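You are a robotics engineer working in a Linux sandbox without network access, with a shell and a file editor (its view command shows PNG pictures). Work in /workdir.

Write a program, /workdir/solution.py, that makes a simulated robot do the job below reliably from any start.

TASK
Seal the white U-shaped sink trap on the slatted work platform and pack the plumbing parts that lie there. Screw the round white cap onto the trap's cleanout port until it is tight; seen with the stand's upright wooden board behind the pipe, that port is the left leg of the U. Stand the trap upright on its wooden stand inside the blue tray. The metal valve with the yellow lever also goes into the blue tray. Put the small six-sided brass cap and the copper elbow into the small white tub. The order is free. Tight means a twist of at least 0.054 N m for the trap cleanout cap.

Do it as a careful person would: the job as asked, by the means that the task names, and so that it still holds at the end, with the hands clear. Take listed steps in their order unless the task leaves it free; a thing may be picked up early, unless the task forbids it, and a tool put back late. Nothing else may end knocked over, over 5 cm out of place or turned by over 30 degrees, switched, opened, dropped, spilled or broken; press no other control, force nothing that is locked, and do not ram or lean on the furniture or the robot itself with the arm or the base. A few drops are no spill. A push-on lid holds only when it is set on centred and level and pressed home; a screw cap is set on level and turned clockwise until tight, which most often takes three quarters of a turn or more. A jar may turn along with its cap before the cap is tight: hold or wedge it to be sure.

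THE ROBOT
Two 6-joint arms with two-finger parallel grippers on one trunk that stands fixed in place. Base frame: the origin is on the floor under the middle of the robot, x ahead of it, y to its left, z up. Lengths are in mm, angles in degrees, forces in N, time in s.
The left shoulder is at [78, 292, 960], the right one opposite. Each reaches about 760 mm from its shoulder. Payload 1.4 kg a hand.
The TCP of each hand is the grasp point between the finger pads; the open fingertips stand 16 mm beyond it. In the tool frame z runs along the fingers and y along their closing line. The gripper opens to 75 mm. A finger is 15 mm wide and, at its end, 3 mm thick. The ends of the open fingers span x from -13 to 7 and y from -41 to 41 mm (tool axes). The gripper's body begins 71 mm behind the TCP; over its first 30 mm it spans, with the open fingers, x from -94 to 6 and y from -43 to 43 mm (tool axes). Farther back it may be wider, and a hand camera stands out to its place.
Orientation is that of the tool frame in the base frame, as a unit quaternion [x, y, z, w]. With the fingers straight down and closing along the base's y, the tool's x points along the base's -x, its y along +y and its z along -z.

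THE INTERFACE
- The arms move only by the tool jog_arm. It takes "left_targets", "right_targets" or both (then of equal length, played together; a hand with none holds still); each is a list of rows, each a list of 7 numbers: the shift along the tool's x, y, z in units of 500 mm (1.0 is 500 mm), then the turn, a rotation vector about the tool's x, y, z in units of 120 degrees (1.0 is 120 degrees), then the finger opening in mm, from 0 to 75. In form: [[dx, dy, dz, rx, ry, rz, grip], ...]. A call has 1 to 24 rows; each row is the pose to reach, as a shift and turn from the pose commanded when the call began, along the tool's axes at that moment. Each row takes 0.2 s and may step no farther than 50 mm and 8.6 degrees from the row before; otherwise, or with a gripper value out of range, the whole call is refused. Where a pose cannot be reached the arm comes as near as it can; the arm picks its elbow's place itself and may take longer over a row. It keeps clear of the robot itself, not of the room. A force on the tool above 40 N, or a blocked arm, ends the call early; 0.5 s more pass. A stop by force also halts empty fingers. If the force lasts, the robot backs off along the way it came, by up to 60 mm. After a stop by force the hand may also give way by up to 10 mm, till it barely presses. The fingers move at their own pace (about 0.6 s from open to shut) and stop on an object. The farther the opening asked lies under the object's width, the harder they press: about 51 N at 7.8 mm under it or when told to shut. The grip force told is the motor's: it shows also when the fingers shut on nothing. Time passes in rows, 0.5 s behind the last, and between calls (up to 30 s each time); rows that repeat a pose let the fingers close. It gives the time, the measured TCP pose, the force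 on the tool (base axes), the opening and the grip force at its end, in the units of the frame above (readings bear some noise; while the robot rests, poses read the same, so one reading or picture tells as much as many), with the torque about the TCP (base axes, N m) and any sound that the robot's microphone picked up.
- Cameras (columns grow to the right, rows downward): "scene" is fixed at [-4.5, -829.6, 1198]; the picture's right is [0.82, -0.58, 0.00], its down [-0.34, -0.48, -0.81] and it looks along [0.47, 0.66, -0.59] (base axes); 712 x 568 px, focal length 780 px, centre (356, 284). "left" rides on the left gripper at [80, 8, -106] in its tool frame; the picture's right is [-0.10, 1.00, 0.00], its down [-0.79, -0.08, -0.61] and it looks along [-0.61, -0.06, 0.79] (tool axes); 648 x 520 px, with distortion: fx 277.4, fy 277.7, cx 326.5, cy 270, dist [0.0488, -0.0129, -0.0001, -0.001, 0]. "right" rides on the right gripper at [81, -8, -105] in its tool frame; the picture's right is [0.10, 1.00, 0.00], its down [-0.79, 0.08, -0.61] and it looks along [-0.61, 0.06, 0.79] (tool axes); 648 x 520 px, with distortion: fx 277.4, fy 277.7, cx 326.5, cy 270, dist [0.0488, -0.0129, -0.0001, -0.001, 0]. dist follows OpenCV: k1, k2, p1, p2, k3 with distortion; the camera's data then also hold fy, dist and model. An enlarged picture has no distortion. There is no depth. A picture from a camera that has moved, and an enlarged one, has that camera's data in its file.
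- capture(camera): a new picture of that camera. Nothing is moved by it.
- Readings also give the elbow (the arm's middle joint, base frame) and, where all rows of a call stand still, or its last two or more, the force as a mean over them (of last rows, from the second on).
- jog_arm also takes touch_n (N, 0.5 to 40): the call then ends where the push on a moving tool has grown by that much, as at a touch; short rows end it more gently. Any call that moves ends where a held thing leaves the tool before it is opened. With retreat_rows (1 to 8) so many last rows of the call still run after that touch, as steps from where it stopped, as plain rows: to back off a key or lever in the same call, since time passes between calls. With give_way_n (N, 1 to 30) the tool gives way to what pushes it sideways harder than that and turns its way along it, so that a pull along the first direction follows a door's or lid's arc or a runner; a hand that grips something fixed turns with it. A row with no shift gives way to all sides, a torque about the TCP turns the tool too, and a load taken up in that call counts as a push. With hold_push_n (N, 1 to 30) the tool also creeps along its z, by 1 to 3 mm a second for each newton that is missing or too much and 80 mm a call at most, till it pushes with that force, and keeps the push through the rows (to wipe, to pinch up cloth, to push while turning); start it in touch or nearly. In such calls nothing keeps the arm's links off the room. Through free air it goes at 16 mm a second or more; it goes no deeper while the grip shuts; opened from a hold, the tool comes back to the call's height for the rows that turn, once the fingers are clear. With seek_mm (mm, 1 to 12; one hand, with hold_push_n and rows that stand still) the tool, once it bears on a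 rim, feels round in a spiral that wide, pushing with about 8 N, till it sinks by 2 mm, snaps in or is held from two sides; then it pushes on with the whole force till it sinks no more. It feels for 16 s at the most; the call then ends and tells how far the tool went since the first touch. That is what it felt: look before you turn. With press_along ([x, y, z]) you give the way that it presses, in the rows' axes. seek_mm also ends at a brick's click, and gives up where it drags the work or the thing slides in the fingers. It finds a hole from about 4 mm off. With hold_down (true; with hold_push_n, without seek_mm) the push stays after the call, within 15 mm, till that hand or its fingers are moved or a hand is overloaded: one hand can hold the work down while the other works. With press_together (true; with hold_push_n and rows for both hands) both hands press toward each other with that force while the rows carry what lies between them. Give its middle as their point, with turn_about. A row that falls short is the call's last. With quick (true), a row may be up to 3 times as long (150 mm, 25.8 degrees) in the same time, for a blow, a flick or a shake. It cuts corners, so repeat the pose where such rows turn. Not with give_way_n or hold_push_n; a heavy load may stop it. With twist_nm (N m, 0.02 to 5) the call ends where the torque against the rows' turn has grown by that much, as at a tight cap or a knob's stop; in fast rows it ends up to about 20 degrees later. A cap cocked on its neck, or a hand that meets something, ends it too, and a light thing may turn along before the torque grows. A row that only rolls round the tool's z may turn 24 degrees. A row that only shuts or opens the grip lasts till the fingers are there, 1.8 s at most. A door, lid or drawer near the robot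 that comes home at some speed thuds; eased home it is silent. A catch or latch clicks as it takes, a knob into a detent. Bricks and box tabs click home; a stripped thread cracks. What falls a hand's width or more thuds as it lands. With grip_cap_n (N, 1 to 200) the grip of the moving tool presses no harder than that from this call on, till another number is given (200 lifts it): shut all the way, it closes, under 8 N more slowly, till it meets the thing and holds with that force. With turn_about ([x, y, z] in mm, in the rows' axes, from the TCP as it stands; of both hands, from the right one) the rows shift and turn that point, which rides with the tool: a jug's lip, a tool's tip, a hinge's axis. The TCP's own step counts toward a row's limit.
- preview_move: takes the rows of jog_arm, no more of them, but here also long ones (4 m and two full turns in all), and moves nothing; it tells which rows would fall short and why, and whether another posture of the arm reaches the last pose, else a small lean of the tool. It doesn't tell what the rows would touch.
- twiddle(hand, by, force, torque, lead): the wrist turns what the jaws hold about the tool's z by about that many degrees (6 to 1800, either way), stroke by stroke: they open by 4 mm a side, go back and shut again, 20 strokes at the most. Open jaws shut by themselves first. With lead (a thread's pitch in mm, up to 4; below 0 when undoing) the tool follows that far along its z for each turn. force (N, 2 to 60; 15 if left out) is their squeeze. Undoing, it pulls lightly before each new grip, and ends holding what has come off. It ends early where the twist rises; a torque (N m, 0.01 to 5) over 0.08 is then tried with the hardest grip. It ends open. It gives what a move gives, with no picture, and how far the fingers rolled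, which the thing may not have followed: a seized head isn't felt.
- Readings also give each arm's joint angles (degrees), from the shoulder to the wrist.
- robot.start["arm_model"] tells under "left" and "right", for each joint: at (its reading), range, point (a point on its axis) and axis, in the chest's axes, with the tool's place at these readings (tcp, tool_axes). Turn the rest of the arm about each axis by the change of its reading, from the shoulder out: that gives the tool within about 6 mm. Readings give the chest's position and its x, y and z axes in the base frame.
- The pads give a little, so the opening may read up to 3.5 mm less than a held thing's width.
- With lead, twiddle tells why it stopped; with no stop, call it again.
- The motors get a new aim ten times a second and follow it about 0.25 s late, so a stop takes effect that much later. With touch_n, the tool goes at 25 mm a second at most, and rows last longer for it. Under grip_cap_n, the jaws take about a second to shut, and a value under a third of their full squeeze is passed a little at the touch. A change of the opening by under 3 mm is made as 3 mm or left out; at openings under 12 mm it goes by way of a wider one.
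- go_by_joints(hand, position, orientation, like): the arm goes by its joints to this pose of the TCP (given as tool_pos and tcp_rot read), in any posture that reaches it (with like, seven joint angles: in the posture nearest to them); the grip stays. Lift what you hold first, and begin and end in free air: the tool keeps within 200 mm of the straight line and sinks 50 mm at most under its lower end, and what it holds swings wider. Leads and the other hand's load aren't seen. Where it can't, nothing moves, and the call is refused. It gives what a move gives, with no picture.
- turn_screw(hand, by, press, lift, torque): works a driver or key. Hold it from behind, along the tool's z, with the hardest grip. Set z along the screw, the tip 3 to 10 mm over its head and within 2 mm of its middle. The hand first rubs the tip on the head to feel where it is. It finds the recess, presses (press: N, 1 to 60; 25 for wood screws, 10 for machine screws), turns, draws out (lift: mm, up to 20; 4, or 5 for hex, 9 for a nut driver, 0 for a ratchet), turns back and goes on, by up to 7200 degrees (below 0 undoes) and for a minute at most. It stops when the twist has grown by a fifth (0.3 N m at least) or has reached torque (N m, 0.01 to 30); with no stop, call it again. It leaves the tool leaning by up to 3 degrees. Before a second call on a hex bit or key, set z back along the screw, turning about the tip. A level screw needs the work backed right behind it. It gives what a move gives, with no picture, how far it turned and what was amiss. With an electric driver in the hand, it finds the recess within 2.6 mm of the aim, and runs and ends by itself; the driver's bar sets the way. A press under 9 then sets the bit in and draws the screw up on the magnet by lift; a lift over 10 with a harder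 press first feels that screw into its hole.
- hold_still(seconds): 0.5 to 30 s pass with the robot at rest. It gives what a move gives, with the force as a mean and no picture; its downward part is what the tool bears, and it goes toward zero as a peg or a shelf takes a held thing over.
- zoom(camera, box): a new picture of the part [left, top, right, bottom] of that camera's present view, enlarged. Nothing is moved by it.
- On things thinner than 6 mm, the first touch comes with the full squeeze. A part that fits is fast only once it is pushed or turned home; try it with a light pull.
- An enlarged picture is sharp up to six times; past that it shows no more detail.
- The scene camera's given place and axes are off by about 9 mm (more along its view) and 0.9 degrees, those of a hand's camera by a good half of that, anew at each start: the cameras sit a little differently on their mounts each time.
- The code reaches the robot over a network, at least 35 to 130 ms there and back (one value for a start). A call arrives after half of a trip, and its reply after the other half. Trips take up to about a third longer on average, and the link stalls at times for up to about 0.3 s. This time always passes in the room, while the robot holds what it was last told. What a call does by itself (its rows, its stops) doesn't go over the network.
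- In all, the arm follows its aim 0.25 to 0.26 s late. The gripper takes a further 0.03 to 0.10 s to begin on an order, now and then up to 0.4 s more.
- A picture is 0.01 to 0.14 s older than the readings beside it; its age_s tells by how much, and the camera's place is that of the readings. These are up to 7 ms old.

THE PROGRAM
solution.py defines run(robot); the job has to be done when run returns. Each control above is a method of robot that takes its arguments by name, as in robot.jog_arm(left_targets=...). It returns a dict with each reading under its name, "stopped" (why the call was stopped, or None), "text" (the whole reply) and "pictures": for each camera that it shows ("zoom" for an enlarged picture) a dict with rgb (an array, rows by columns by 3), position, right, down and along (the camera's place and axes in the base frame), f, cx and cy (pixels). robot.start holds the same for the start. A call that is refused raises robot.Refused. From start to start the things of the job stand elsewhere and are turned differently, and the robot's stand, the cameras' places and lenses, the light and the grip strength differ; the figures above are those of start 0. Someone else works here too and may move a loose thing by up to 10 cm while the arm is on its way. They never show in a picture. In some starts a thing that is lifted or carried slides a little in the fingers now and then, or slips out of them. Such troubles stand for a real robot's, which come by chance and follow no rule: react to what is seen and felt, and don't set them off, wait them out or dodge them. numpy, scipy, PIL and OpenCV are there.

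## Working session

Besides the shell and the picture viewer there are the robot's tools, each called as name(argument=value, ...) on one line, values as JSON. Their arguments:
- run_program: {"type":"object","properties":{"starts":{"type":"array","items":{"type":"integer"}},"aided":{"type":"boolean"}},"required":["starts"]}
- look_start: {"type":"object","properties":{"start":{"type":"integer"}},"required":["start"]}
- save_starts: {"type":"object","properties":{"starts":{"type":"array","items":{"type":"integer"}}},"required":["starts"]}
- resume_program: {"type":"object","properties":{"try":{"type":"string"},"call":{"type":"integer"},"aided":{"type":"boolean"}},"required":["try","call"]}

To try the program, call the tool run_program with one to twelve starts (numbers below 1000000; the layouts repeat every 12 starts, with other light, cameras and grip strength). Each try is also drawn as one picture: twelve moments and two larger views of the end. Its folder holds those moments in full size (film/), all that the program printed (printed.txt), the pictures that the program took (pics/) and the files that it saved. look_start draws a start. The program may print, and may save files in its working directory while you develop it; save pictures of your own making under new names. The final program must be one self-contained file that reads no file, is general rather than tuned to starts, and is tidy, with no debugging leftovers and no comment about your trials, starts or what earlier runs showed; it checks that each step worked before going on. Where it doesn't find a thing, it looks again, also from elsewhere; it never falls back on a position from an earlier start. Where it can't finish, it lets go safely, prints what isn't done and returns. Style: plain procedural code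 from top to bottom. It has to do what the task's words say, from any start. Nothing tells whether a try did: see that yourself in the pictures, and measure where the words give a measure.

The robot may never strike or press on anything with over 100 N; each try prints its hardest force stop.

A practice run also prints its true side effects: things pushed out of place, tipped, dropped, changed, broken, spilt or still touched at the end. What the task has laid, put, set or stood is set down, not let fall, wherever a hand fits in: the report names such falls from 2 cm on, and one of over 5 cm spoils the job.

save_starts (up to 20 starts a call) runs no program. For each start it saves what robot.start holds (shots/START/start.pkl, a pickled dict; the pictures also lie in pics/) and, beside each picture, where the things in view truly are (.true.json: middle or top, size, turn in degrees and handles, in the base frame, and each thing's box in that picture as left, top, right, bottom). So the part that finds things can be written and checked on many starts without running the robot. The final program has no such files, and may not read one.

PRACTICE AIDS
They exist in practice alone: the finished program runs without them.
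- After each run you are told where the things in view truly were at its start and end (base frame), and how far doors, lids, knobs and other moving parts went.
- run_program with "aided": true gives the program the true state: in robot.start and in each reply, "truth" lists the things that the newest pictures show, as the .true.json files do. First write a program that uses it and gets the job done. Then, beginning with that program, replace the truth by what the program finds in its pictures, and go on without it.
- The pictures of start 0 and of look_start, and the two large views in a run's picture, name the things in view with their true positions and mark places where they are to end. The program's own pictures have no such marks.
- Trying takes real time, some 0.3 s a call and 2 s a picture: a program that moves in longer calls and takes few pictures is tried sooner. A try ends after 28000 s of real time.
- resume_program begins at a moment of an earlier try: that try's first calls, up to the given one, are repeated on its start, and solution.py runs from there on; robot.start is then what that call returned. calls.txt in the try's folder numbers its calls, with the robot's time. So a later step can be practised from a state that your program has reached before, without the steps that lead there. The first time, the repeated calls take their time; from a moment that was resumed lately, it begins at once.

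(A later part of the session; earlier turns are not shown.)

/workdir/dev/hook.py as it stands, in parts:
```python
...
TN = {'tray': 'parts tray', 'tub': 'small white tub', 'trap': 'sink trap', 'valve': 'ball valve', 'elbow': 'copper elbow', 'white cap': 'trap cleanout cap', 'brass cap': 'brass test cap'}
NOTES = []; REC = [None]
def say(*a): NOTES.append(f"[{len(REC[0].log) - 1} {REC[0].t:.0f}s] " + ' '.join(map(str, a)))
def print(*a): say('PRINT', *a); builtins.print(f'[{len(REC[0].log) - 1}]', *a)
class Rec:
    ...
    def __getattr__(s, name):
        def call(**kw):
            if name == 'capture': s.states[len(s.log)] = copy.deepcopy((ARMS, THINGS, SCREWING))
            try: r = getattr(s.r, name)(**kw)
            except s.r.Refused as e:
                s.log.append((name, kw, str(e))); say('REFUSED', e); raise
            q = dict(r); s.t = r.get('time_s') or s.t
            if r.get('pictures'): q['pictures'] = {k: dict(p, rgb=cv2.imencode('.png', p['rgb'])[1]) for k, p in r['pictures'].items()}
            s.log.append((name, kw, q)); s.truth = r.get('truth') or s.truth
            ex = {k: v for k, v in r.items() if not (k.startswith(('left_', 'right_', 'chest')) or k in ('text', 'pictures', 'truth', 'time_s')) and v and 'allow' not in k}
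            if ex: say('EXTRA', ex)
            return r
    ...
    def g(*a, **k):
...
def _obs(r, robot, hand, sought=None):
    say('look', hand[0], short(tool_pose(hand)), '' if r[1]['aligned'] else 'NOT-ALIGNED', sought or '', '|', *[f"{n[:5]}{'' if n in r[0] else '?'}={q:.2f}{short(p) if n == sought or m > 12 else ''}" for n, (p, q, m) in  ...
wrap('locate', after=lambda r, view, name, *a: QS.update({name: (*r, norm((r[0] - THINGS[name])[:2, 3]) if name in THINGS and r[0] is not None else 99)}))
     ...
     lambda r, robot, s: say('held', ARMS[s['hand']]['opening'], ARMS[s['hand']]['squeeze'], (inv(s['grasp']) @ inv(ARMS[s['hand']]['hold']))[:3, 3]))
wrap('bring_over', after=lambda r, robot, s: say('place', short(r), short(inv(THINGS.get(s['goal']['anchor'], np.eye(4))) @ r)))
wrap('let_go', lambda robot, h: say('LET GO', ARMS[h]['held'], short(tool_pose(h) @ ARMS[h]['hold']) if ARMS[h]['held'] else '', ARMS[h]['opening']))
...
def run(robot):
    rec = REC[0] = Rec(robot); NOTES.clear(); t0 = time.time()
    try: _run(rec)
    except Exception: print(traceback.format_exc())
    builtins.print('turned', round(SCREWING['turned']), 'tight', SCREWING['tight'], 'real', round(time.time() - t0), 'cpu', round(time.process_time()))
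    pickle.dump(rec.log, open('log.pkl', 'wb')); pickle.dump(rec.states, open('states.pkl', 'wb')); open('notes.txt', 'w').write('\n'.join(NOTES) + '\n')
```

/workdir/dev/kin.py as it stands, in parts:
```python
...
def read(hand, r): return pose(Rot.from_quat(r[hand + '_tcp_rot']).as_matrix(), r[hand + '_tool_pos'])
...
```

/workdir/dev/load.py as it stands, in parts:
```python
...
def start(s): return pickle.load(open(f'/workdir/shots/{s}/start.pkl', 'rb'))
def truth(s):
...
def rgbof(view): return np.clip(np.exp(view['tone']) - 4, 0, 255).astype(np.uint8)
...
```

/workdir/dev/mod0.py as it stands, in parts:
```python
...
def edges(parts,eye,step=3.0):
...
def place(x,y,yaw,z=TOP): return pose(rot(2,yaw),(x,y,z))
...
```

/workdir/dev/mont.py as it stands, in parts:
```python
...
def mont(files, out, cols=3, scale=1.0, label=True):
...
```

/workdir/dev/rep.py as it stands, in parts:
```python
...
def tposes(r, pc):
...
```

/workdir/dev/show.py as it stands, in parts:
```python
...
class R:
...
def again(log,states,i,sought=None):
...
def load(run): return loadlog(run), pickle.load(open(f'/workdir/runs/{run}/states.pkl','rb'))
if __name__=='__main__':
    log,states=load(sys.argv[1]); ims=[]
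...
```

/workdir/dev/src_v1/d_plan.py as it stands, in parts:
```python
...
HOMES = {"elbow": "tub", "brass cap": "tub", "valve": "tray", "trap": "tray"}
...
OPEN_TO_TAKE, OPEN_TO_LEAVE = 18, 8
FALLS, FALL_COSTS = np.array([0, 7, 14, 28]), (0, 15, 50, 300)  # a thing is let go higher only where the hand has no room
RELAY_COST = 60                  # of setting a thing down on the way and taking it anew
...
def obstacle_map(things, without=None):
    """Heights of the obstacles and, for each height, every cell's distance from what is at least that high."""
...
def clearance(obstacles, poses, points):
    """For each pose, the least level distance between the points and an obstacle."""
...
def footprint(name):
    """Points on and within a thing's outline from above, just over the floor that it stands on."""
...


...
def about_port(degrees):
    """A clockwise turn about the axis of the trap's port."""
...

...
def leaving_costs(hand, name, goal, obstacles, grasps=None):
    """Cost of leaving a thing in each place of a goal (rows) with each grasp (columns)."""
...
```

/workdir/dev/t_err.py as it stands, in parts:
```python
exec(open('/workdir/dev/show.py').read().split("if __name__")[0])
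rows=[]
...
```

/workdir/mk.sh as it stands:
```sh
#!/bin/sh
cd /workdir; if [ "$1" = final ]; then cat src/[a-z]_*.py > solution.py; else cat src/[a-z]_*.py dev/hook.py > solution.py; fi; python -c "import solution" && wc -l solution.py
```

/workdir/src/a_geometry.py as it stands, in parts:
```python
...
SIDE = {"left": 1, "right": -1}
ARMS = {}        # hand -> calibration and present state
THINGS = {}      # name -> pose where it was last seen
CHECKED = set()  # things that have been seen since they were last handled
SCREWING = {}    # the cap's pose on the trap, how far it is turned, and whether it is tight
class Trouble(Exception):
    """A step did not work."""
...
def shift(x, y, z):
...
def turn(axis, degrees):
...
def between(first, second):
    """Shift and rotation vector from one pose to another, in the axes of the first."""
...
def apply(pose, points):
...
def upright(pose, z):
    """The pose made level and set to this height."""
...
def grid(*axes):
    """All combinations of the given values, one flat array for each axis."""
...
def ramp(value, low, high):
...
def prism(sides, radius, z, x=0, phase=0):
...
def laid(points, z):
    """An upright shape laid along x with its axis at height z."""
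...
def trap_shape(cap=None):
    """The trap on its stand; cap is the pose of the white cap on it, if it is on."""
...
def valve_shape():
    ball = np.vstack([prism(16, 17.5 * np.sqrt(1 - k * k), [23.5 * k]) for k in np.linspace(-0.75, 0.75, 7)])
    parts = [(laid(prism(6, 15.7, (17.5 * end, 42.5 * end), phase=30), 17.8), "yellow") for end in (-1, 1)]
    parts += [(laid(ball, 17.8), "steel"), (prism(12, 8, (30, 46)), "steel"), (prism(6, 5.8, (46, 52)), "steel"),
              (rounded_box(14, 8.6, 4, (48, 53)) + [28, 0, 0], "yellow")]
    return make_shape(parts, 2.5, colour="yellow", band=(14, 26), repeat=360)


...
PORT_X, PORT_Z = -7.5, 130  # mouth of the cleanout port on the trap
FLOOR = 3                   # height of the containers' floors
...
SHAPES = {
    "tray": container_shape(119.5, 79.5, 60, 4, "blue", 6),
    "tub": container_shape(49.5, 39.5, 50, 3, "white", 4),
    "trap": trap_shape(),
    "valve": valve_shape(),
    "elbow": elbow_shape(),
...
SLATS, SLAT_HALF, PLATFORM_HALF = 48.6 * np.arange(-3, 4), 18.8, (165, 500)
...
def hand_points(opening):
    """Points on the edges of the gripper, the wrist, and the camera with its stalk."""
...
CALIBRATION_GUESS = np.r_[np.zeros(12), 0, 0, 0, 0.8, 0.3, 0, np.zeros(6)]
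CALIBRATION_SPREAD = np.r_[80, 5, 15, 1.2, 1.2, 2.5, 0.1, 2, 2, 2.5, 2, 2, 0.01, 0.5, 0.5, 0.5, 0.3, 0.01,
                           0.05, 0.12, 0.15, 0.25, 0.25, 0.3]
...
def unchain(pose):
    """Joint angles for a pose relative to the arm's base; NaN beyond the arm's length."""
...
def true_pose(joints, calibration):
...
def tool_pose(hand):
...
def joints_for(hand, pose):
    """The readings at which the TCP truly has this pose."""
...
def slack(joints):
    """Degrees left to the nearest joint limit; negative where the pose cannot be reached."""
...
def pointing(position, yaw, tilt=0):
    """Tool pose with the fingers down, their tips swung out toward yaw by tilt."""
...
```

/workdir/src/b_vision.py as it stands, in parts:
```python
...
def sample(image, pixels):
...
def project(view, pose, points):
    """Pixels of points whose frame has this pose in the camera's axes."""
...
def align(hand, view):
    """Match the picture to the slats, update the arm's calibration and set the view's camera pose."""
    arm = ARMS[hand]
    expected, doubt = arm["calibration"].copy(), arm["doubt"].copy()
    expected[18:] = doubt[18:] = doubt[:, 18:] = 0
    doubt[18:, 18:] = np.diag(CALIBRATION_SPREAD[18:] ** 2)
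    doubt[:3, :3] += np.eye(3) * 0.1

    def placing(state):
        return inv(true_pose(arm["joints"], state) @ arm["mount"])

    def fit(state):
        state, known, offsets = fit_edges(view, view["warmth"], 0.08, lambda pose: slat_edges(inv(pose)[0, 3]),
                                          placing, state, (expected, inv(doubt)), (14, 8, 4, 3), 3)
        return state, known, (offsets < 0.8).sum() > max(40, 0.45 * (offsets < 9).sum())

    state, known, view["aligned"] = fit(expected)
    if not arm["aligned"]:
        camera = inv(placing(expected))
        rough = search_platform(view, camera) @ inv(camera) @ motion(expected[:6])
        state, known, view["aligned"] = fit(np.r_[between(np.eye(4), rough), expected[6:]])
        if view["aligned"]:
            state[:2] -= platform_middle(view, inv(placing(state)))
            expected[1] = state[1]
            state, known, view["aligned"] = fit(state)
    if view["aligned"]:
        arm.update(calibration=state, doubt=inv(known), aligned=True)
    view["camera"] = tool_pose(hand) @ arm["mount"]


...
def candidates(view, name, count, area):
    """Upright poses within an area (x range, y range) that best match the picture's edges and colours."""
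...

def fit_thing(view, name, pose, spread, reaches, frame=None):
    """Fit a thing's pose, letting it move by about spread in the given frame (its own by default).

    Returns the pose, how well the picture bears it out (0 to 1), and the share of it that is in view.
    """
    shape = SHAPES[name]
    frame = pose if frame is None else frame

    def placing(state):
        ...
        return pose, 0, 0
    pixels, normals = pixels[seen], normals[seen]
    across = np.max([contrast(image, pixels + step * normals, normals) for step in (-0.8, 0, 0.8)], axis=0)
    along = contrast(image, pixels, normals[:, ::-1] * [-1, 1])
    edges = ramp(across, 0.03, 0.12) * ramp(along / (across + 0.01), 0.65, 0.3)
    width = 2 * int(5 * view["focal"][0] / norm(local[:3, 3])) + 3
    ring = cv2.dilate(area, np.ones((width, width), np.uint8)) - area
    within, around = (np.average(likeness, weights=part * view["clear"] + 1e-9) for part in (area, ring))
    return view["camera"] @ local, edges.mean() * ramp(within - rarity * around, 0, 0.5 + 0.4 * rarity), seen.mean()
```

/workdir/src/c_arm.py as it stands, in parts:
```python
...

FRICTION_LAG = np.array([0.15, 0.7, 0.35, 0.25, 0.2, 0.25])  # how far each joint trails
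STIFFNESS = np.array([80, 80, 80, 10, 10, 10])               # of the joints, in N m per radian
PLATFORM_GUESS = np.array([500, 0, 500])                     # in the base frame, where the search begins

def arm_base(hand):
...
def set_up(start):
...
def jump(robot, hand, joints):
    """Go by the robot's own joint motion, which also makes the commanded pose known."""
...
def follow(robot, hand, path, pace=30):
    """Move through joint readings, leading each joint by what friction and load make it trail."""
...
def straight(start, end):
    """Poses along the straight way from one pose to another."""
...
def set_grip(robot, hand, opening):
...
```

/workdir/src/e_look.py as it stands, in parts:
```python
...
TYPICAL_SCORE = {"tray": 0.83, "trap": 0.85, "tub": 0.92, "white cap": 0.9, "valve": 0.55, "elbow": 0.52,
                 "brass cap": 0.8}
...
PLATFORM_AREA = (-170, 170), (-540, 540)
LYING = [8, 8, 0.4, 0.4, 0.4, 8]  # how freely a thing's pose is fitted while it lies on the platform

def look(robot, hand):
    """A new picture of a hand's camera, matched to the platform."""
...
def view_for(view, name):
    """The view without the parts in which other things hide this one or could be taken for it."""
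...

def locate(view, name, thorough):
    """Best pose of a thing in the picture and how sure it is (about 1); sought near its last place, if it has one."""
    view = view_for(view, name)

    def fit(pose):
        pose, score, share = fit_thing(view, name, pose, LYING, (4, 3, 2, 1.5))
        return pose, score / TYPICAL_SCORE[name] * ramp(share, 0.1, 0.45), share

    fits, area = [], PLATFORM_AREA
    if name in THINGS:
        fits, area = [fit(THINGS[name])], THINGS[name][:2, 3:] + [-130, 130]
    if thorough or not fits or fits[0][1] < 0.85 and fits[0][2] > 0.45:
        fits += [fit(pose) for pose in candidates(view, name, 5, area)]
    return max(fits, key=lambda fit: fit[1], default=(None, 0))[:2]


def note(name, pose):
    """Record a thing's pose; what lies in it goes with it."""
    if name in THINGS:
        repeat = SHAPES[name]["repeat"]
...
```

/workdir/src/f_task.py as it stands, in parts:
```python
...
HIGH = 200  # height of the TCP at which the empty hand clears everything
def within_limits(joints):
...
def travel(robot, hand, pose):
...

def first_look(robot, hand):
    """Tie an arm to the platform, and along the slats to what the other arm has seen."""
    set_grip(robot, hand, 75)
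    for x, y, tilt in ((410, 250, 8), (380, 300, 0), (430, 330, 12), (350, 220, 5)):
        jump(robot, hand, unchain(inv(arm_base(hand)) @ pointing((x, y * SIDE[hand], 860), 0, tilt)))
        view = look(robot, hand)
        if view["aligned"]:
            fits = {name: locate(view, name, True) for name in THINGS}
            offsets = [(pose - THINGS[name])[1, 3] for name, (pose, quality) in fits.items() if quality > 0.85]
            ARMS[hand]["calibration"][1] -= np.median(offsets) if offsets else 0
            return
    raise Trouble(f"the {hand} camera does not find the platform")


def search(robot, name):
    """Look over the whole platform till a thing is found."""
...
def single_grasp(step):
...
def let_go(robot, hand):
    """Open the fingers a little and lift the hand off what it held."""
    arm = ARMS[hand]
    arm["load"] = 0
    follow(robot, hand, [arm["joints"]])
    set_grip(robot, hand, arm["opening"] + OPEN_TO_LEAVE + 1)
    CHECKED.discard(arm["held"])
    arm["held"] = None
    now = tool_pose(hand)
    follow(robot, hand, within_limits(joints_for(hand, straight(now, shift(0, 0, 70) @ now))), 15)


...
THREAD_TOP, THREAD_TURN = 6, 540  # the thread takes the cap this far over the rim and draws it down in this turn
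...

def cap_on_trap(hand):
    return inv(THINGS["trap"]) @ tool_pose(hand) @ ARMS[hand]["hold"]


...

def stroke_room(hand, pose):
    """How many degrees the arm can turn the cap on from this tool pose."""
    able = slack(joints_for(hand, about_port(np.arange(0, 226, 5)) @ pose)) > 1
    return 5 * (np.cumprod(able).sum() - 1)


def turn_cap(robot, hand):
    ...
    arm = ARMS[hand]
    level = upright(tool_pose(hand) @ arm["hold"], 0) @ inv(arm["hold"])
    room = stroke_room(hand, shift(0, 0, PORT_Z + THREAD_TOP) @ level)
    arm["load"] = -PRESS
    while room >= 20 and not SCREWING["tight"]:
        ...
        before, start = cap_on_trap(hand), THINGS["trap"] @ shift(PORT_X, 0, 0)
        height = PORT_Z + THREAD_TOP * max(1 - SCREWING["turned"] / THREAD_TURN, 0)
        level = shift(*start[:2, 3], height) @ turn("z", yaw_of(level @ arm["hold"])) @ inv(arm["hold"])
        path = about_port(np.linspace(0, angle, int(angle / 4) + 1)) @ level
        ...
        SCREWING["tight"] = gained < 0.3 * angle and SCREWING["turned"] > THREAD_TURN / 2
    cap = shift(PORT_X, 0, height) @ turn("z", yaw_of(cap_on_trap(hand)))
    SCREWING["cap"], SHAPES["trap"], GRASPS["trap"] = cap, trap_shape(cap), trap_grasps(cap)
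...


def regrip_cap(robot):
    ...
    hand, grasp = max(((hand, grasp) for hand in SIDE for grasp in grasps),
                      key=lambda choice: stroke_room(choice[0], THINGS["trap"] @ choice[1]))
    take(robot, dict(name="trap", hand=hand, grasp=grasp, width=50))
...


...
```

```bash
cd /workdir; cat > dev/ed.py <<'E'
def sub(f,a,b):
    f='/workdir/src/'+[n for n in __import__('os').listdir('/workdir/src') if n.startswith(f)][0]
    s=open(f).read(); assert s.count(a)==1,(f,a,s.count(a)); open(f,'w').write(s.replace(a,b))
def func(f,name,text):
    import re
    f='/workdir/src/'+[n for n in __import__('os').listdir('/workdir/src') if n.startswith(f)][0]
    s=open(f).read(); m=re.search(r'^def '+name+r'\(.*?(?=\n\n\n|\Z)',s,re.S|re.M); assert m,name
    open(f,'w').write(s[:m.start()]+text.strip('\n')+('\n' if m.end()==len(s) else '')+s[m.end():])
E
python - <<'E'
exec(open('dev/ed.py').read())
sub('c','[0.15, 0.7, 0.35, 0.25, 0.2, 0.25])  # how','[0.2, 0.8, 0.3, 0.3, 0.35, 0.3])  # how')
sub('c','10, 10, 10])               # of','10, 10, 10])            # of')
sub('c','[500, 0, 500])                     # in','[500, 0, 500])                  # in')
sub('a','np.r_[80, 5, 15,','np.r_[80, 15, 15,')
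sub('b','doubt[:3, :3] += np.eye(3) * 0.1','doubt[:3, :3] += np.diag([0.1, 1, 0.1])')
func('e','observe','''
def tie(hand, view, fits):
    """The slats tell nothing about y: there the arm is calibrated by the things that have stayed in place."""
    arm = ARMS[hand]
    offsets = [(pose - THINGS[name])[:2, 3] for name, (pose, quality) in fits.items()
               if name in THINGS and quality > 0.65]
    offsets = [y for x, y in offsets if abs(x) < 7 and abs(y) < 30]
    if offsets and view["aligned"]:
        count = len(arm["calibration"])
        probes = arm["calibration"] + np.vstack([np.zeros(count), 1e-3 * np.eye(count)])
        ys = (true_pose(arm["joints"], probes) @ arm["mount"])[:, 1, 3]
        slopes = (ys[1:] - ys[0]) / 1e-3
        shares = arm["doubt"] @ slopes
        gain = shares / (slopes @ shares + 6 / len(offsets))
        arm["calibration"] = arm["calibration"] - gain * np.median(offsets)
        arm["doubt"] = arm["doubt"] - np.outer(gain, shares)
    correction = tool_pose(hand) @ arm["mount"] @ inv(view["camera"])
    view["camera"] = correction @ view["camera"]
    return {name: (correction @ pose, quality) for name, (pose, quality) in fits.items() if quality > 0}


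def observe(robot, hand, sought=None):
    """Take a picture and note the things that it shows; returns their names and the view."""
    view, seen = look(robot, hand), []
    names = [name for name in TYPICAL_SCORE if ARMS[hand]["aligned"] and name != ARMS[hand]["held"]
             and (name != "white cap" or SCREWING["cap"] is None)]
    fits = {name: locate(view, name, name == sought) for name in names}
    for name, (pose, quality) in tie(hand, view, fits).items():
        stays = name in THINGS and norm((pose - THINGS[name])[:2, 3]) < 15
        if quality > (0.6 if stays else 0.85):
            note(name, pose)
            seen.append(name)
    CHECKED.update(seen)
    return seen, view
''')
func('f','first_look','''
def first_look(robot, hand):
    """Find the platform with an arm's camera."""
    set_grip(robot, hand, 75)
    for x, y, tilt in ((410, 250, 8), (380, 300, 0), (430, 330, 12), (350, 220, 5)):
        jump(robot, hand, unchain(inv(arm_base(hand)) @ pointing((x, y * SIDE[hand], 860), 0, tilt)))
        if look(robot, hand)["aligned"]:
            return
    raise Trouble(f"the {hand} camera does not find the platform")
''')
sub('f','''    arm["load"] = 0
    follow(robot, hand, [arm["joints"]])
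''','''    if arm["load"]:
        arm["load"] = 0
        follow(robot, hand, [arm["joints"]])
''')
func('f','cross','''
def moving_points(hand):
    """Points on the hand and under what it holds, in the tool's axes."""
    arm = ARMS[hand]
    points = hand_points(round(arm["opening"]))
    if arm["held"]:
        points = np.vstack([points, apply(arm["hold"], footprint(arm["held"]) - [0, 0, FLOOR + 2])])
    return points


def cross(robot, hand, pose):
    """Rise, cross over and come down to a pose; a load goes no higher than the things on the way demand."""
    arm, now = ARMS[hand], tool_pose(hand)
    obstacles, points = obstacle_map(THINGS, arm["held"]), moving_points(hand)
    lowest = min(now[2, 3], pose[2, 3]) if arm["held"] or norm(between(now, pose)[:3]) < 80 else HIGH
    for level in np.arange(lowest, 340, 15):
        up, down = (within_limits(joints_for(hand, straight(end, shift(0, 0, max(level - end[2, 3], 0)) @ end)))
                    for end in (now, pose))
        way = np.linspace(up[-1], down[-1], 40)
        poses = shift(0, 0, -12) @ true_pose(way, arm["calibration"])
        if np.isfinite(way).all() and clearance(obstacles, poses, points).min() > 15:
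            for path in (up, way, np.vstack([down[::-1], within_limits(joints_for(hand, pose))])):
                if abs(path[-1] - arm["joints"]).max() > 2:
                    follow(robot, hand, path)
            return
    raise Trouble(f"the {hand} arm finds no free way")
''')
func('f','bring_over','''
def look_past_load(robot, hand, view, name):
    """Step aside to where the laden hand's camera sees most of a thing; returns whether it is found from there."""
    arm, now = ARMS[hand], tool_pose(hand)
    x, y, z, yaw = grid(range(-200, 101, 50), range(-150, 151, 50), (15, 60), range(-50, 51, 25))
    poses = shift(*(now[:3, 3] + np.c_[x, y, z]).T) @ turn("z", yaw) @ shift(*-now[:3, 3]) @ now
    poses = poses[(slack(joints_for(hand, poses)) > 3) & (abs(poses[:, 0, 3]) < PLATFORM_HALF[0] - 40)]
    poses = poses[clearance(obstacle_map(THINGS, arm["held"]), shift(0, 0, -12) @ poses, moving_points(hand)) > 15]
    pixels = project(view, inv(poses @ arm["mount"]) @ THINGS[name], SHAPES[name]["points"])
    merits = sample(view["clear"], pixels).mean(1) - norm(between(now, poses), axis=1) / 1000
    for index in np.argsort(-merits)[:60:20]:
        travel(robot, hand, poses[index])
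        if name in observe(robot, hand, name)[0]:
            return True
    return False


def bring_over(robot, step):
    """Carry the held thing over the best place of its goal, checked in a picture from there; returns the place."""
    name, hand, goal, arm = step["name"], step["hand"], step["goal"], ARMS[step["hand"]]
    anchor, looked, confirmed = goal["anchor"], False, False
    above = shift(0, 0, 70 if anchor in HOMES.values() else 25)
    for _ in range(6):
        places = THINGS.get(anchor, np.eye(4)) @ goal["places"]
        costs = leaving_costs(hand, name, goal, obstacle_map(THINGS, name), single_grasp(step))[:, 0]
        misses = norm(between(tool_pose(hand) @ arm["hold"], above @ places), axis=1)
        best = (costs + np.minimum(misses, 30)).argmin()
        if np.isinf(costs[best]):
            raise Trouble(f"there is no room to put the {name} down as planned")
        if confirmed and misses[best] < 20:
            return places[best]
        travel(robot, hand, above @ places[best] @ inv(arm["hold"]))
        seen, view = observe(robot, hand, anchor)
        confirmed = anchor in seen + [None] or looked
        looked = not confirmed and look_past_load(robot, hand, view, anchor)
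        if not confirmed and not looked:
            raise Trouble(f"the {anchor} is not where it was")
    raise Trouble(f"the place for the {name} keeps changing")
''')
func('f','stroke_room','''
def stroke_room(hand, pose, margin):
    """How many degrees the arm can turn the cap on from this tool pose, keeping a margin to its limits."""
    able = slack(joints_for(hand, about_port(np.arange(0, 226, 5)) @ pose)) > margin
    return 5 * (np.cumprod(able).sum() - 1)
''')
sub('f','room = stroke_room(hand, shift(0, 0, PORT_Z + THREAD_TOP) @ level)','room = stroke_room(hand, about_port(10) @ shift(0, 0, PORT_Z + THREAD_TOP) @ level, 1) + 10')
sub('f','stroke_room(choice[0], THINGS["trap"] @ choice[1]))','stroke_room(choice[0], THINGS["trap"] @ choice[1], 3))')
sub('f','''        height = PORT_Z + THREAD_TOP * max(1 - SCREWING["turned"] / THREAD_TURN, 0)
        level = shift(*start[:2, 3], height) @''','''        level = shift(*start[:2, 3], cap_height()) @''')
sub('f','cap = shift(PORT_X, 0, height) @','cap = shift(PORT_X, 0, cap_height()) @')
sub('f','''def cap_on_trap(hand):''','''def cap_height():
    return PORT_Z + THREAD_TOP * max(1 - SCREWING["turned"] / THREAD_TURN, 0)


def cap_on_trap(hand):''')
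sub('d','np.array([0, 7, 14, 28]), (0, 15, 50, 300)  # a thing is let go higher only where the hand has no room','np.array([0, 8, 16, 30]), (0, 12, 35, 300)  # things are let go higher only where the hand has no room')
sub('a','''    parts += [(laid(ball, 17.8), "steel"),''','''    parts += [(laid(prism(16, 8.5, (42.3 * end, 42.55 * end)), 17.8), "bore") for end in (-1, 1)]
    parts += [(laid(ball, 17.8), "steel"),''')
s=open('dev/hook.py').read()
s=s.replace("copy.deepcopy((ARMS, THINGS, SCREWING))","copy.deepcopy((ARMS, THINGS, SCREWING, CHECKED))")
s=s.replace("            if name == 'capture'","            if s.t > LIMIT: raise TimeoutError('dev limit')\n            if name == 'capture'").replace("NOTES = []","LIMIT = 1000; NOTES = []")
s=s.replace("except Exception: print(traceback.format_exc())","except TimeoutError: print('DEV LIMIT')\n    except Exception: print(traceback.format_exc())")
open('dev/hook.py','w').write(s)
E
python dev/show.py 016_start14 68 75; cp m.png m1.png;  python dev/show.py 016_start19 100 112; python dev/mont.py m.png 1 1 m1.png m.png
```

```text
(no output)
```

View /workdir/m.png

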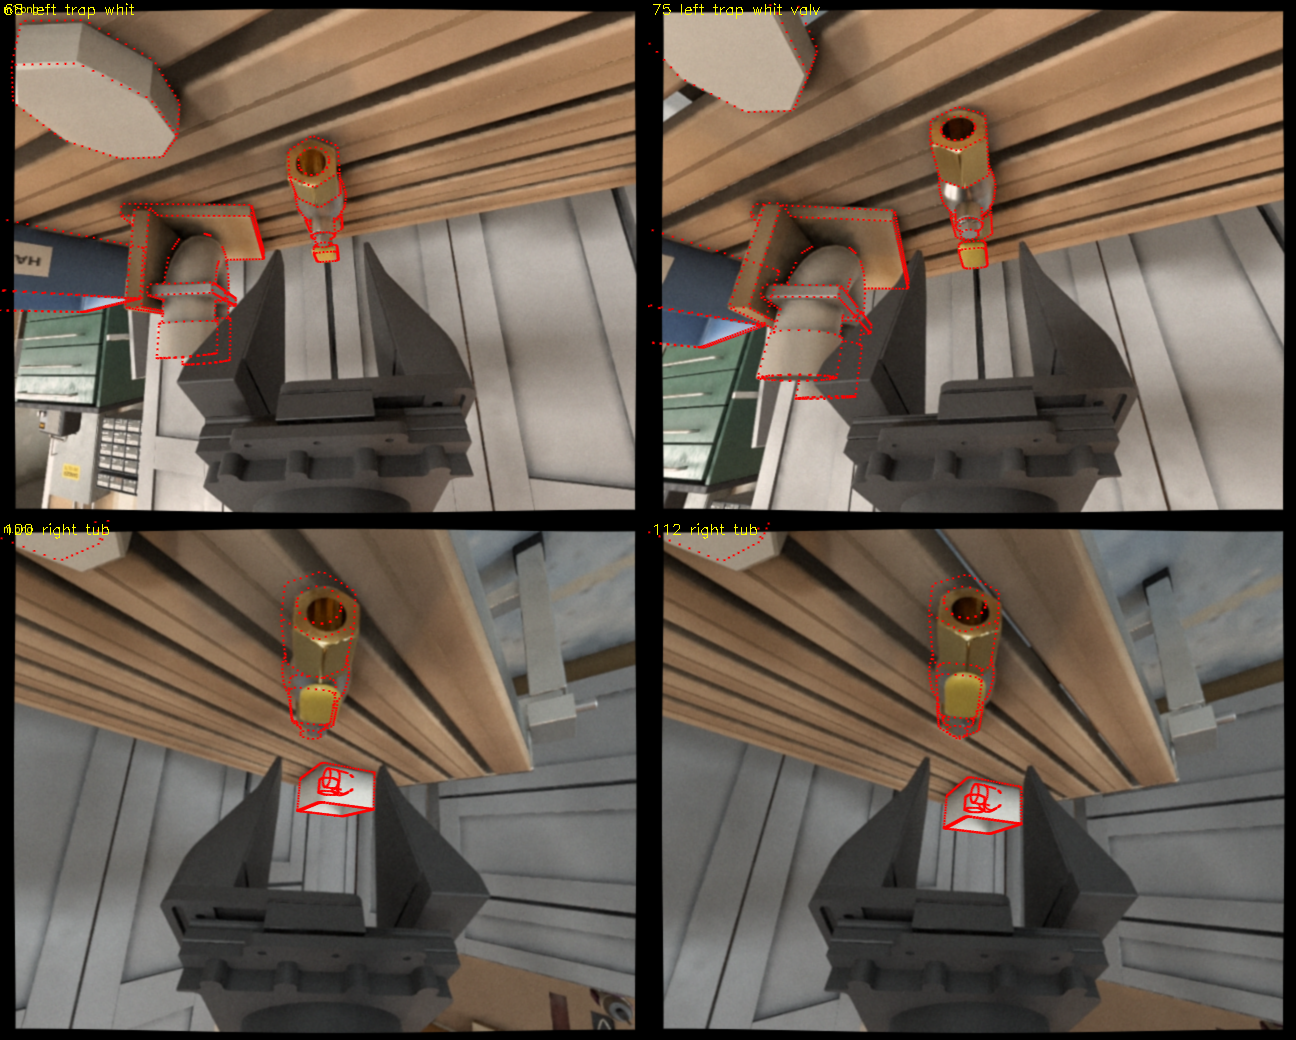

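```bash
cd /workdir; python - <<'E'
exec(open('/workdir/dev/show.py').read().split("if __name__")[0])
src=open('src/b_vision.py').read(); i=src.index('def fit_thing')
exec(src[i:].replace('    return view["camera"] @ local, edges','    print("   ",name,(view["camera"] @ local)[:2,3],round(edges.mean(),2),round(within,2),round(around,2)) if name=="valve" else 0\n    return view["camera"] @ local, edges'))
ims=[]
for run,ii in (('016_start14',(68,75)),('016_start19',(100,112)),('016_start13',(76,111))):
    log,states=load(run)
    for i in ii:
        print(run,i); hand,seen,view=again(log,states,i,'valve')
        u,v=project(view,inv(view['camera']),THINGS['valve'][None,:3,3]+[0,0,20])[0].astype(int)
        a=np.hstack([rgbof(view)[max(v-90,0):v+90,u-60:u+60],np.dstack([view['colours']['yellow']*255]*3).astype(np.uint8)[max(v-90,0):v+90,u-60:u+60]]); ims.append(a)
mont(ims,'m.png',3,2)
E
```

```text
016_start14 68
    valve [ 22.23 144.55] 0.41 0.63 0.18
    valve [ 12.29 147.92] 0.24 0.41 0.17
    valve [ 12.22 146.22] 0.4 0.57 0.14
    valve [  0.59 133.02] 0.31 0.41 0.11
    valve [-42.35 139.33] 0.23 0.23 0.09
    valve [-33.44 178.15] 0.16 0.1 0.09
016_start14 75
    valve [ 22.26 142.58] 0.71 0.82 0.1
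    valve [ 22.85 142.32] 0.63 0.59 0.18
    valve [ 22.46 142.5 ] 0.7 0.82 0.11
    valve [ 73.68 122.43] 0.34 0.34 0.11
    valve [ 63.27 128.38] 0.36 0.33 0.26
    valve [ 36.94 148.76] 0.25 0.4 0.29
016_start19 100
    valve [-94.7 225.4] 0.14 0.47 0.48
    valve [-91.93 212.49] 0.49 0.7 0.27
    valve [-96.25 209.38] 0.46 0.71 0.18
    valve [-103.29  204.47] 0.19 0.53 0.24
    valve [-137.27  171.9 ] 0.39 0.52 0.23
    valve [-49.76 251.55] 0.23 0.44 0.21
016_start19 112
    valve [-93.05 223.56] 0.15 0.52 0.42
    valve [-98.13 206.27] 0.29 0.55 0.22
    valve [-99.72 208.58] 0.31 0.7 0.12
    valve [-133.82  168.47] 0.45 0.85 0.27
    valve [-88.98 216.5 ] 0.46 0.8 0.28
    valve [-129.81  168.86] 0.29 0.27 0.34
016_start13 76
    valve [ 60.78 107.37] 0.29 0.62 0.47
    valve [65.29 90.84] 0.46 0.72 0.12
    valve [66.55 90.82] 0.43 0.66 0.13
    valve [61.74 96.58] 0.61 0.68 0.16
    valve [55.04 93.13] 0.3 0.66 0.3
    valve [ 51.36 105.71] 0.46 0.72 0.19
016_start13 111
    valve [ 62.28 106.51] 0.31 0.58 0.47
    valve [66.74 90.1 ] 0.49 0.74 0.11
    valve [66.23 91.13] 0.51 0.67 0.15
    valve [61.1  97.07] 0.7 0.9 0.18
    valve [ 53.26 100.85] 0.45 0.58 0.15
    valve [47.39 94.99] 0.37 0.48 0.32
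```

View /workdir/m.png

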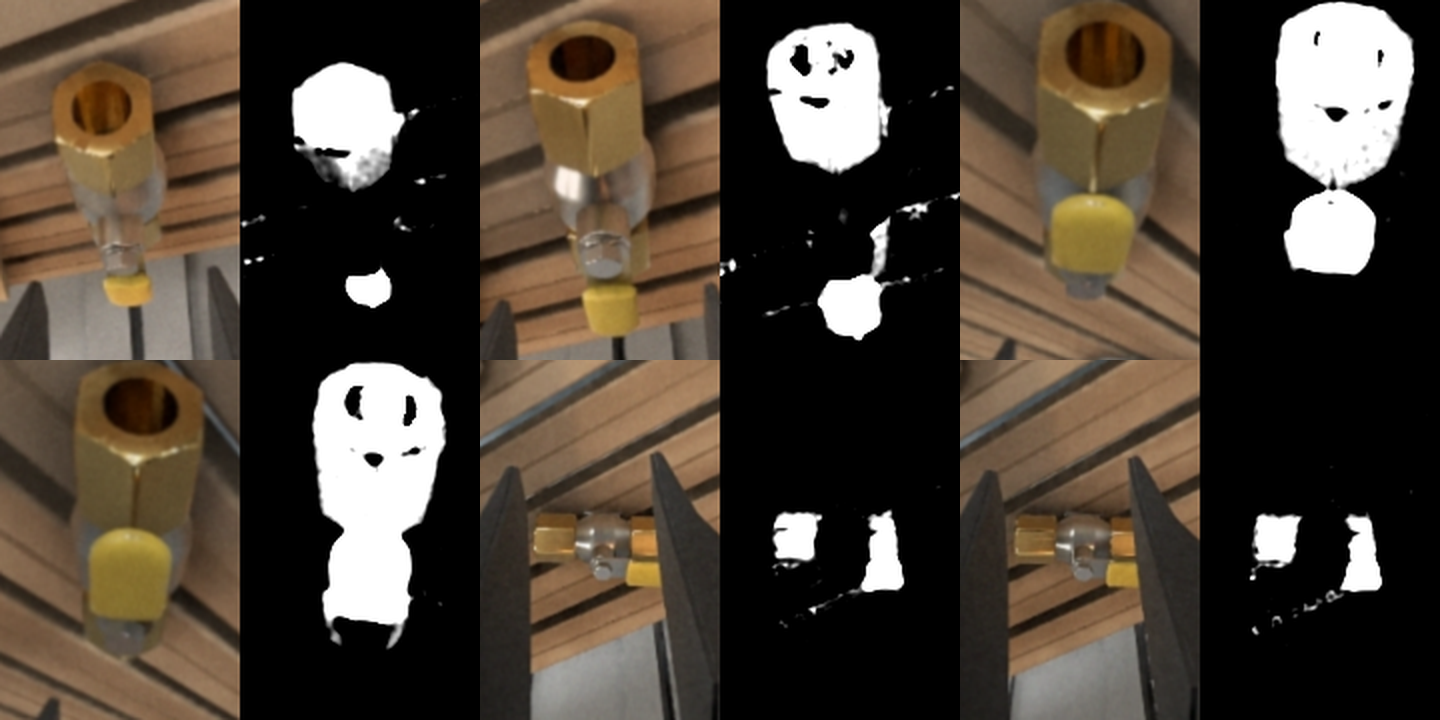

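```bash
cd /workdir; python - <<'E'
exec(open('dev/ed.py').read())
sub('a','17.8), "bore")','17.8), "hollow")')
sub('e','LYING = [8, 8, 0.4, 0.4, 0.4, 8]','LYING = [8, 8, 0.8, 0.6, 0.6, 8]')
func('e','locate','''
def locate(view, name, thorough):
    """Best pose of a thing in the picture and how sure it is (about 1); sought near its last place, if it has one."""
    view = view_for(view, name)

    def fit(pose, reaches=(4, 3, 2, 1.5)):
        pose, score, share = fit_thing(view, name, pose, LYING, reaches)
        return score / TYPICAL_SCORE[name] * ramp(share, 0.1, 0.45), share, pose

    fits, area = [], PLATFORM_AREA
    if name in THINGS:
        fits, area = [fit(THINGS[name])], THINGS[name][:2, 3:] + [-130, 130]
    if thorough or not fits or fits[0][0] < 0.85 and fits[0][1] > 0.45:
        fits += [fit(pose) for pose in candidates(view, name, 5, area)]
        fits += [fit(upright(pose, pose[2, 3] if pose[2, 3] > 2 else 0), (7, 5, 3, 2, 1.5))
                 for quality, _, pose in sorted(fits, key=lambda fit: -fit[0])[:2] if 0.25 < quality < 1]
    quality, _, pose = max(fits, key=lambda fit: fit[0], default=(0, 0, None))
    return pose, quality
''')
E
cat > dev/replay.py <<'E'
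# sequential replay of a run's pictures through the present observe; reports errors against the truth
exec(open('/workdir/dev/show.py').read().split("if __name__")[0])
import re
Q={}
_loc=locate
def locate(view,name,th):
    r=_loc(view,name,th); Q[name]=r[1]; return r
def seq(run,last=10**9):
    log,states=load(run); pc=truth(int(run.split('start')[1])%12)[1]
    sought={int(m[1]):m[2].strip().replace('NOT-ALIGNED','').strip() or None for m in re.finditer(r'\[(\d+) \d+s\] look \w \(.*?\) (.*?)\|',open(f'/workdir/runs/{run}/notes.txt').read())}
    set_up(log[0][2]); SCREWING.update(cap=None,turned=0,tight=False); SHAPES['trap']=trap_shape(); rob=R(); held={}
    for i in sorted(states):
        if i>last: break
        A,T,S=states[i][:3]; rob.r=log[i][2]; hand=log[i][1]['camera']; tp=tposes(rob.r,pc)
        for h in SIDE:
            was=ARMS[h]['held']
            ARMS[h].update({k:A[h][k] for k in ('joints','opening','held','hold') if k in A[h]})
            if was and was!=ARMS[h]['held'] and was in T and was in THINGS:
                ref=[n for n in ('tray','tub','trap') if n!=was and n in T and n in THINGS]; ref=min(ref,key=lambda n:norm((T[n]-T[was])[:2,3]))
                THINGS[was]=shift(0,(THINGS[ref]-T[ref])[1,3],0)@T[was]
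        if S['cap'] is not None: THINGS.pop('white cap',None)
        if S['cap'] is not SCREWING['cap']: SHAPES['trap']=trap_shape(S['cap'])
        SCREWING.update(S); Q.clear()
        if i not in sought: look(rob,hand); continue
        seen,view=observe(rob,hand,sought[i])
        yield i,hand,sought[i],seen,view,tp
if __name__=='__main__':
    for run in sys.argv[1:]:
        out=[]; g=[]
        for i,hand,so,seen,view,tp in seq(run,260):
            e={n:(THINGS[n]-tp[n])[:2,3] for n in seen if n in tp}
            if e:
                near=min(e,key=lambda n:norm(THINGS[n][:3,3]-view['camera'][:3,3])); g.append(f"{i}{hand[0]}:{e[near][1]:.0f}")
                m=np.median([v[1] for v in e.values()])
                out+=[f'{i} BAD {n} {v} q={Q[n]:.2f}' for n,v in e.items() if abs(v[0])>6 or abs(v[1]-m)>8]
            if so: out.append(f'{i} MISSED {so} {Q[so]:.2f}' if so not in seen else f'{i} {so[:5]} {Q[so]:.2f}' if Q[so]<0.85 else '')
        print(run,' '.join(g)); print(' | '.join(o for o in out if o))
E
(python dev/replay.py 016_start13 016_start19 & python dev/replay.py 016_start14 015_start9; wait)
```

```text
016_start13 6r:6 8r:5 15l:6 17l:5 23l:5 31l:7 41l:6 45l:6 53l:6 65l:6 71r:5 76l:4 78l:6 84r:5 89l:4 95r:5 100l:5 106r:4 111l:5 113l:6 119r:5 127r:7 136r:7 140r:6 148r:6 156r:5 160r:5 166r:6 173r:4 177r:5 184r:4 186r:4 188r:4 190r:4 192r:4 194r:4 196r:5 198r:3 206r:4
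23 BAD tray [ 2.73 14.42] q=1.08 | 76 BAD tray [ 2.64 13.19] q=0.87
016_start19 6r:8 8r:10 15l:10 17l:10 20r:12 26l:11 34l:14 46l:12 50l:11 57l:13 59l:12 61l:11 73l:12 77l:10 86l:9 94l:11 100r:11 105l:11 108r:10 112r:13 122l:10 125r:11 129r:13 138r:13 148r:9 152r:10 159r:7 161r:7 163r:8 165r:8 167r:9 169r:10 171r:8 178r:11 183r:11 185r:11 187r:10 189r:10 197r:11 205r:12 207r:10 209r:9 211r:9 219r:11 224r:10 226r:10 228r:10 230r:8 232r:9 239r:10 251r:10 259r:10
57 tub 0.80 | 59 MISSED tub 0.69 | 61 tub 0.81 | 100 BAD tub [-9.18 -3.32] q=0.86 | 148 valve 0.79 | 247 MISSED tray 0.08 | 255 MISSED tray 0.06
016_start14 6r:4 8r:5 15l:5 17l:4 20r:6 25l:4 32l:6 40l:7 44l:4 46l:5 48l:7 56l:8 64l:6 68l:2 71l:6 75l:5 83l:4 94r:5 99r:4 107r:3 116r:6 122l:5 130l:6 137l:6 142l:6 150l:6 152l:6 154l:6 156l:6 158l:6 160l:6 162l:6 164l:6 166l:6 168l:7 170l:7 172l:6 174l:5 176l:4 178l:5 180l:5 188l:7 193l:6 195l:6 197l:5 199l:6 207l:8 212l:7 214l:7 216l:7 218l:6 220l:6 226l:6 232l:6 239l:5 244r:5 253r:6 260r:6
44 BAD brass cap [-8.72  4.84] q=1.00
015_start9 6r:6 8r:58 15l:8 17l:8 20l:9 22l:9 24l:9 28l:9 36l:9 45l:10 47l:9 51l:9 59l:11 68r:5 71l:9 77r:9 86r:9 88r:6 91r:9 94r:8 97r:9 100r:9 103r:10 106r:10 109r:12 112r:11 116r:8 127r:7 129r:9 133r:8 141r:10 143r:10 145r:10 147r:9 149r:12 151r:9 153r:10 155r:11 157r:14 159r:11 163r:10 171r:10 173r:10 177r:9 185r:10 187r:12 189r:12 191r:12 193r:11 195r:11 197r:13 199r:13 201r:11 203r:11 207r:10 215r:9 217r:9 221r:10 224r:8 226r:10 231r:10 241r:10 243r:10 245r:10 247r:11 249r:10 251r:10 253r:10 255r:11 257r:9 259r:9
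8 BAD tray [-23.49  58.39] q=0.91 | 129 valve 0.85 | 141 tray 0.80 | 189 tray 0.79 | 199 tray 0.82
```

```bash
cd /workdir; python - <<'E'
exec(open('dev/ed.py').read())
sub('e','''    quality, _, pose = max(fits, key=lambda fit: fit[0], default=(0, 0, None))
''','''    quality, _, pose = max(fits, key=lambda fit: fit[0] + 0.3 * min(fit[1], 0.8), default=(0, 0, None))
''')
sub('e','''    fits = {name: locate(view, name, name == sought) for name in names}
''','''    fits = {name: locate(view, name, name == sought) for name in names
            if name == sought or name not in THINGS or norm((THINGS[name] - view["camera"])[:3, 3]) < 520}
''')
E
./mk.sh
```

```text
1543 solution.py
```

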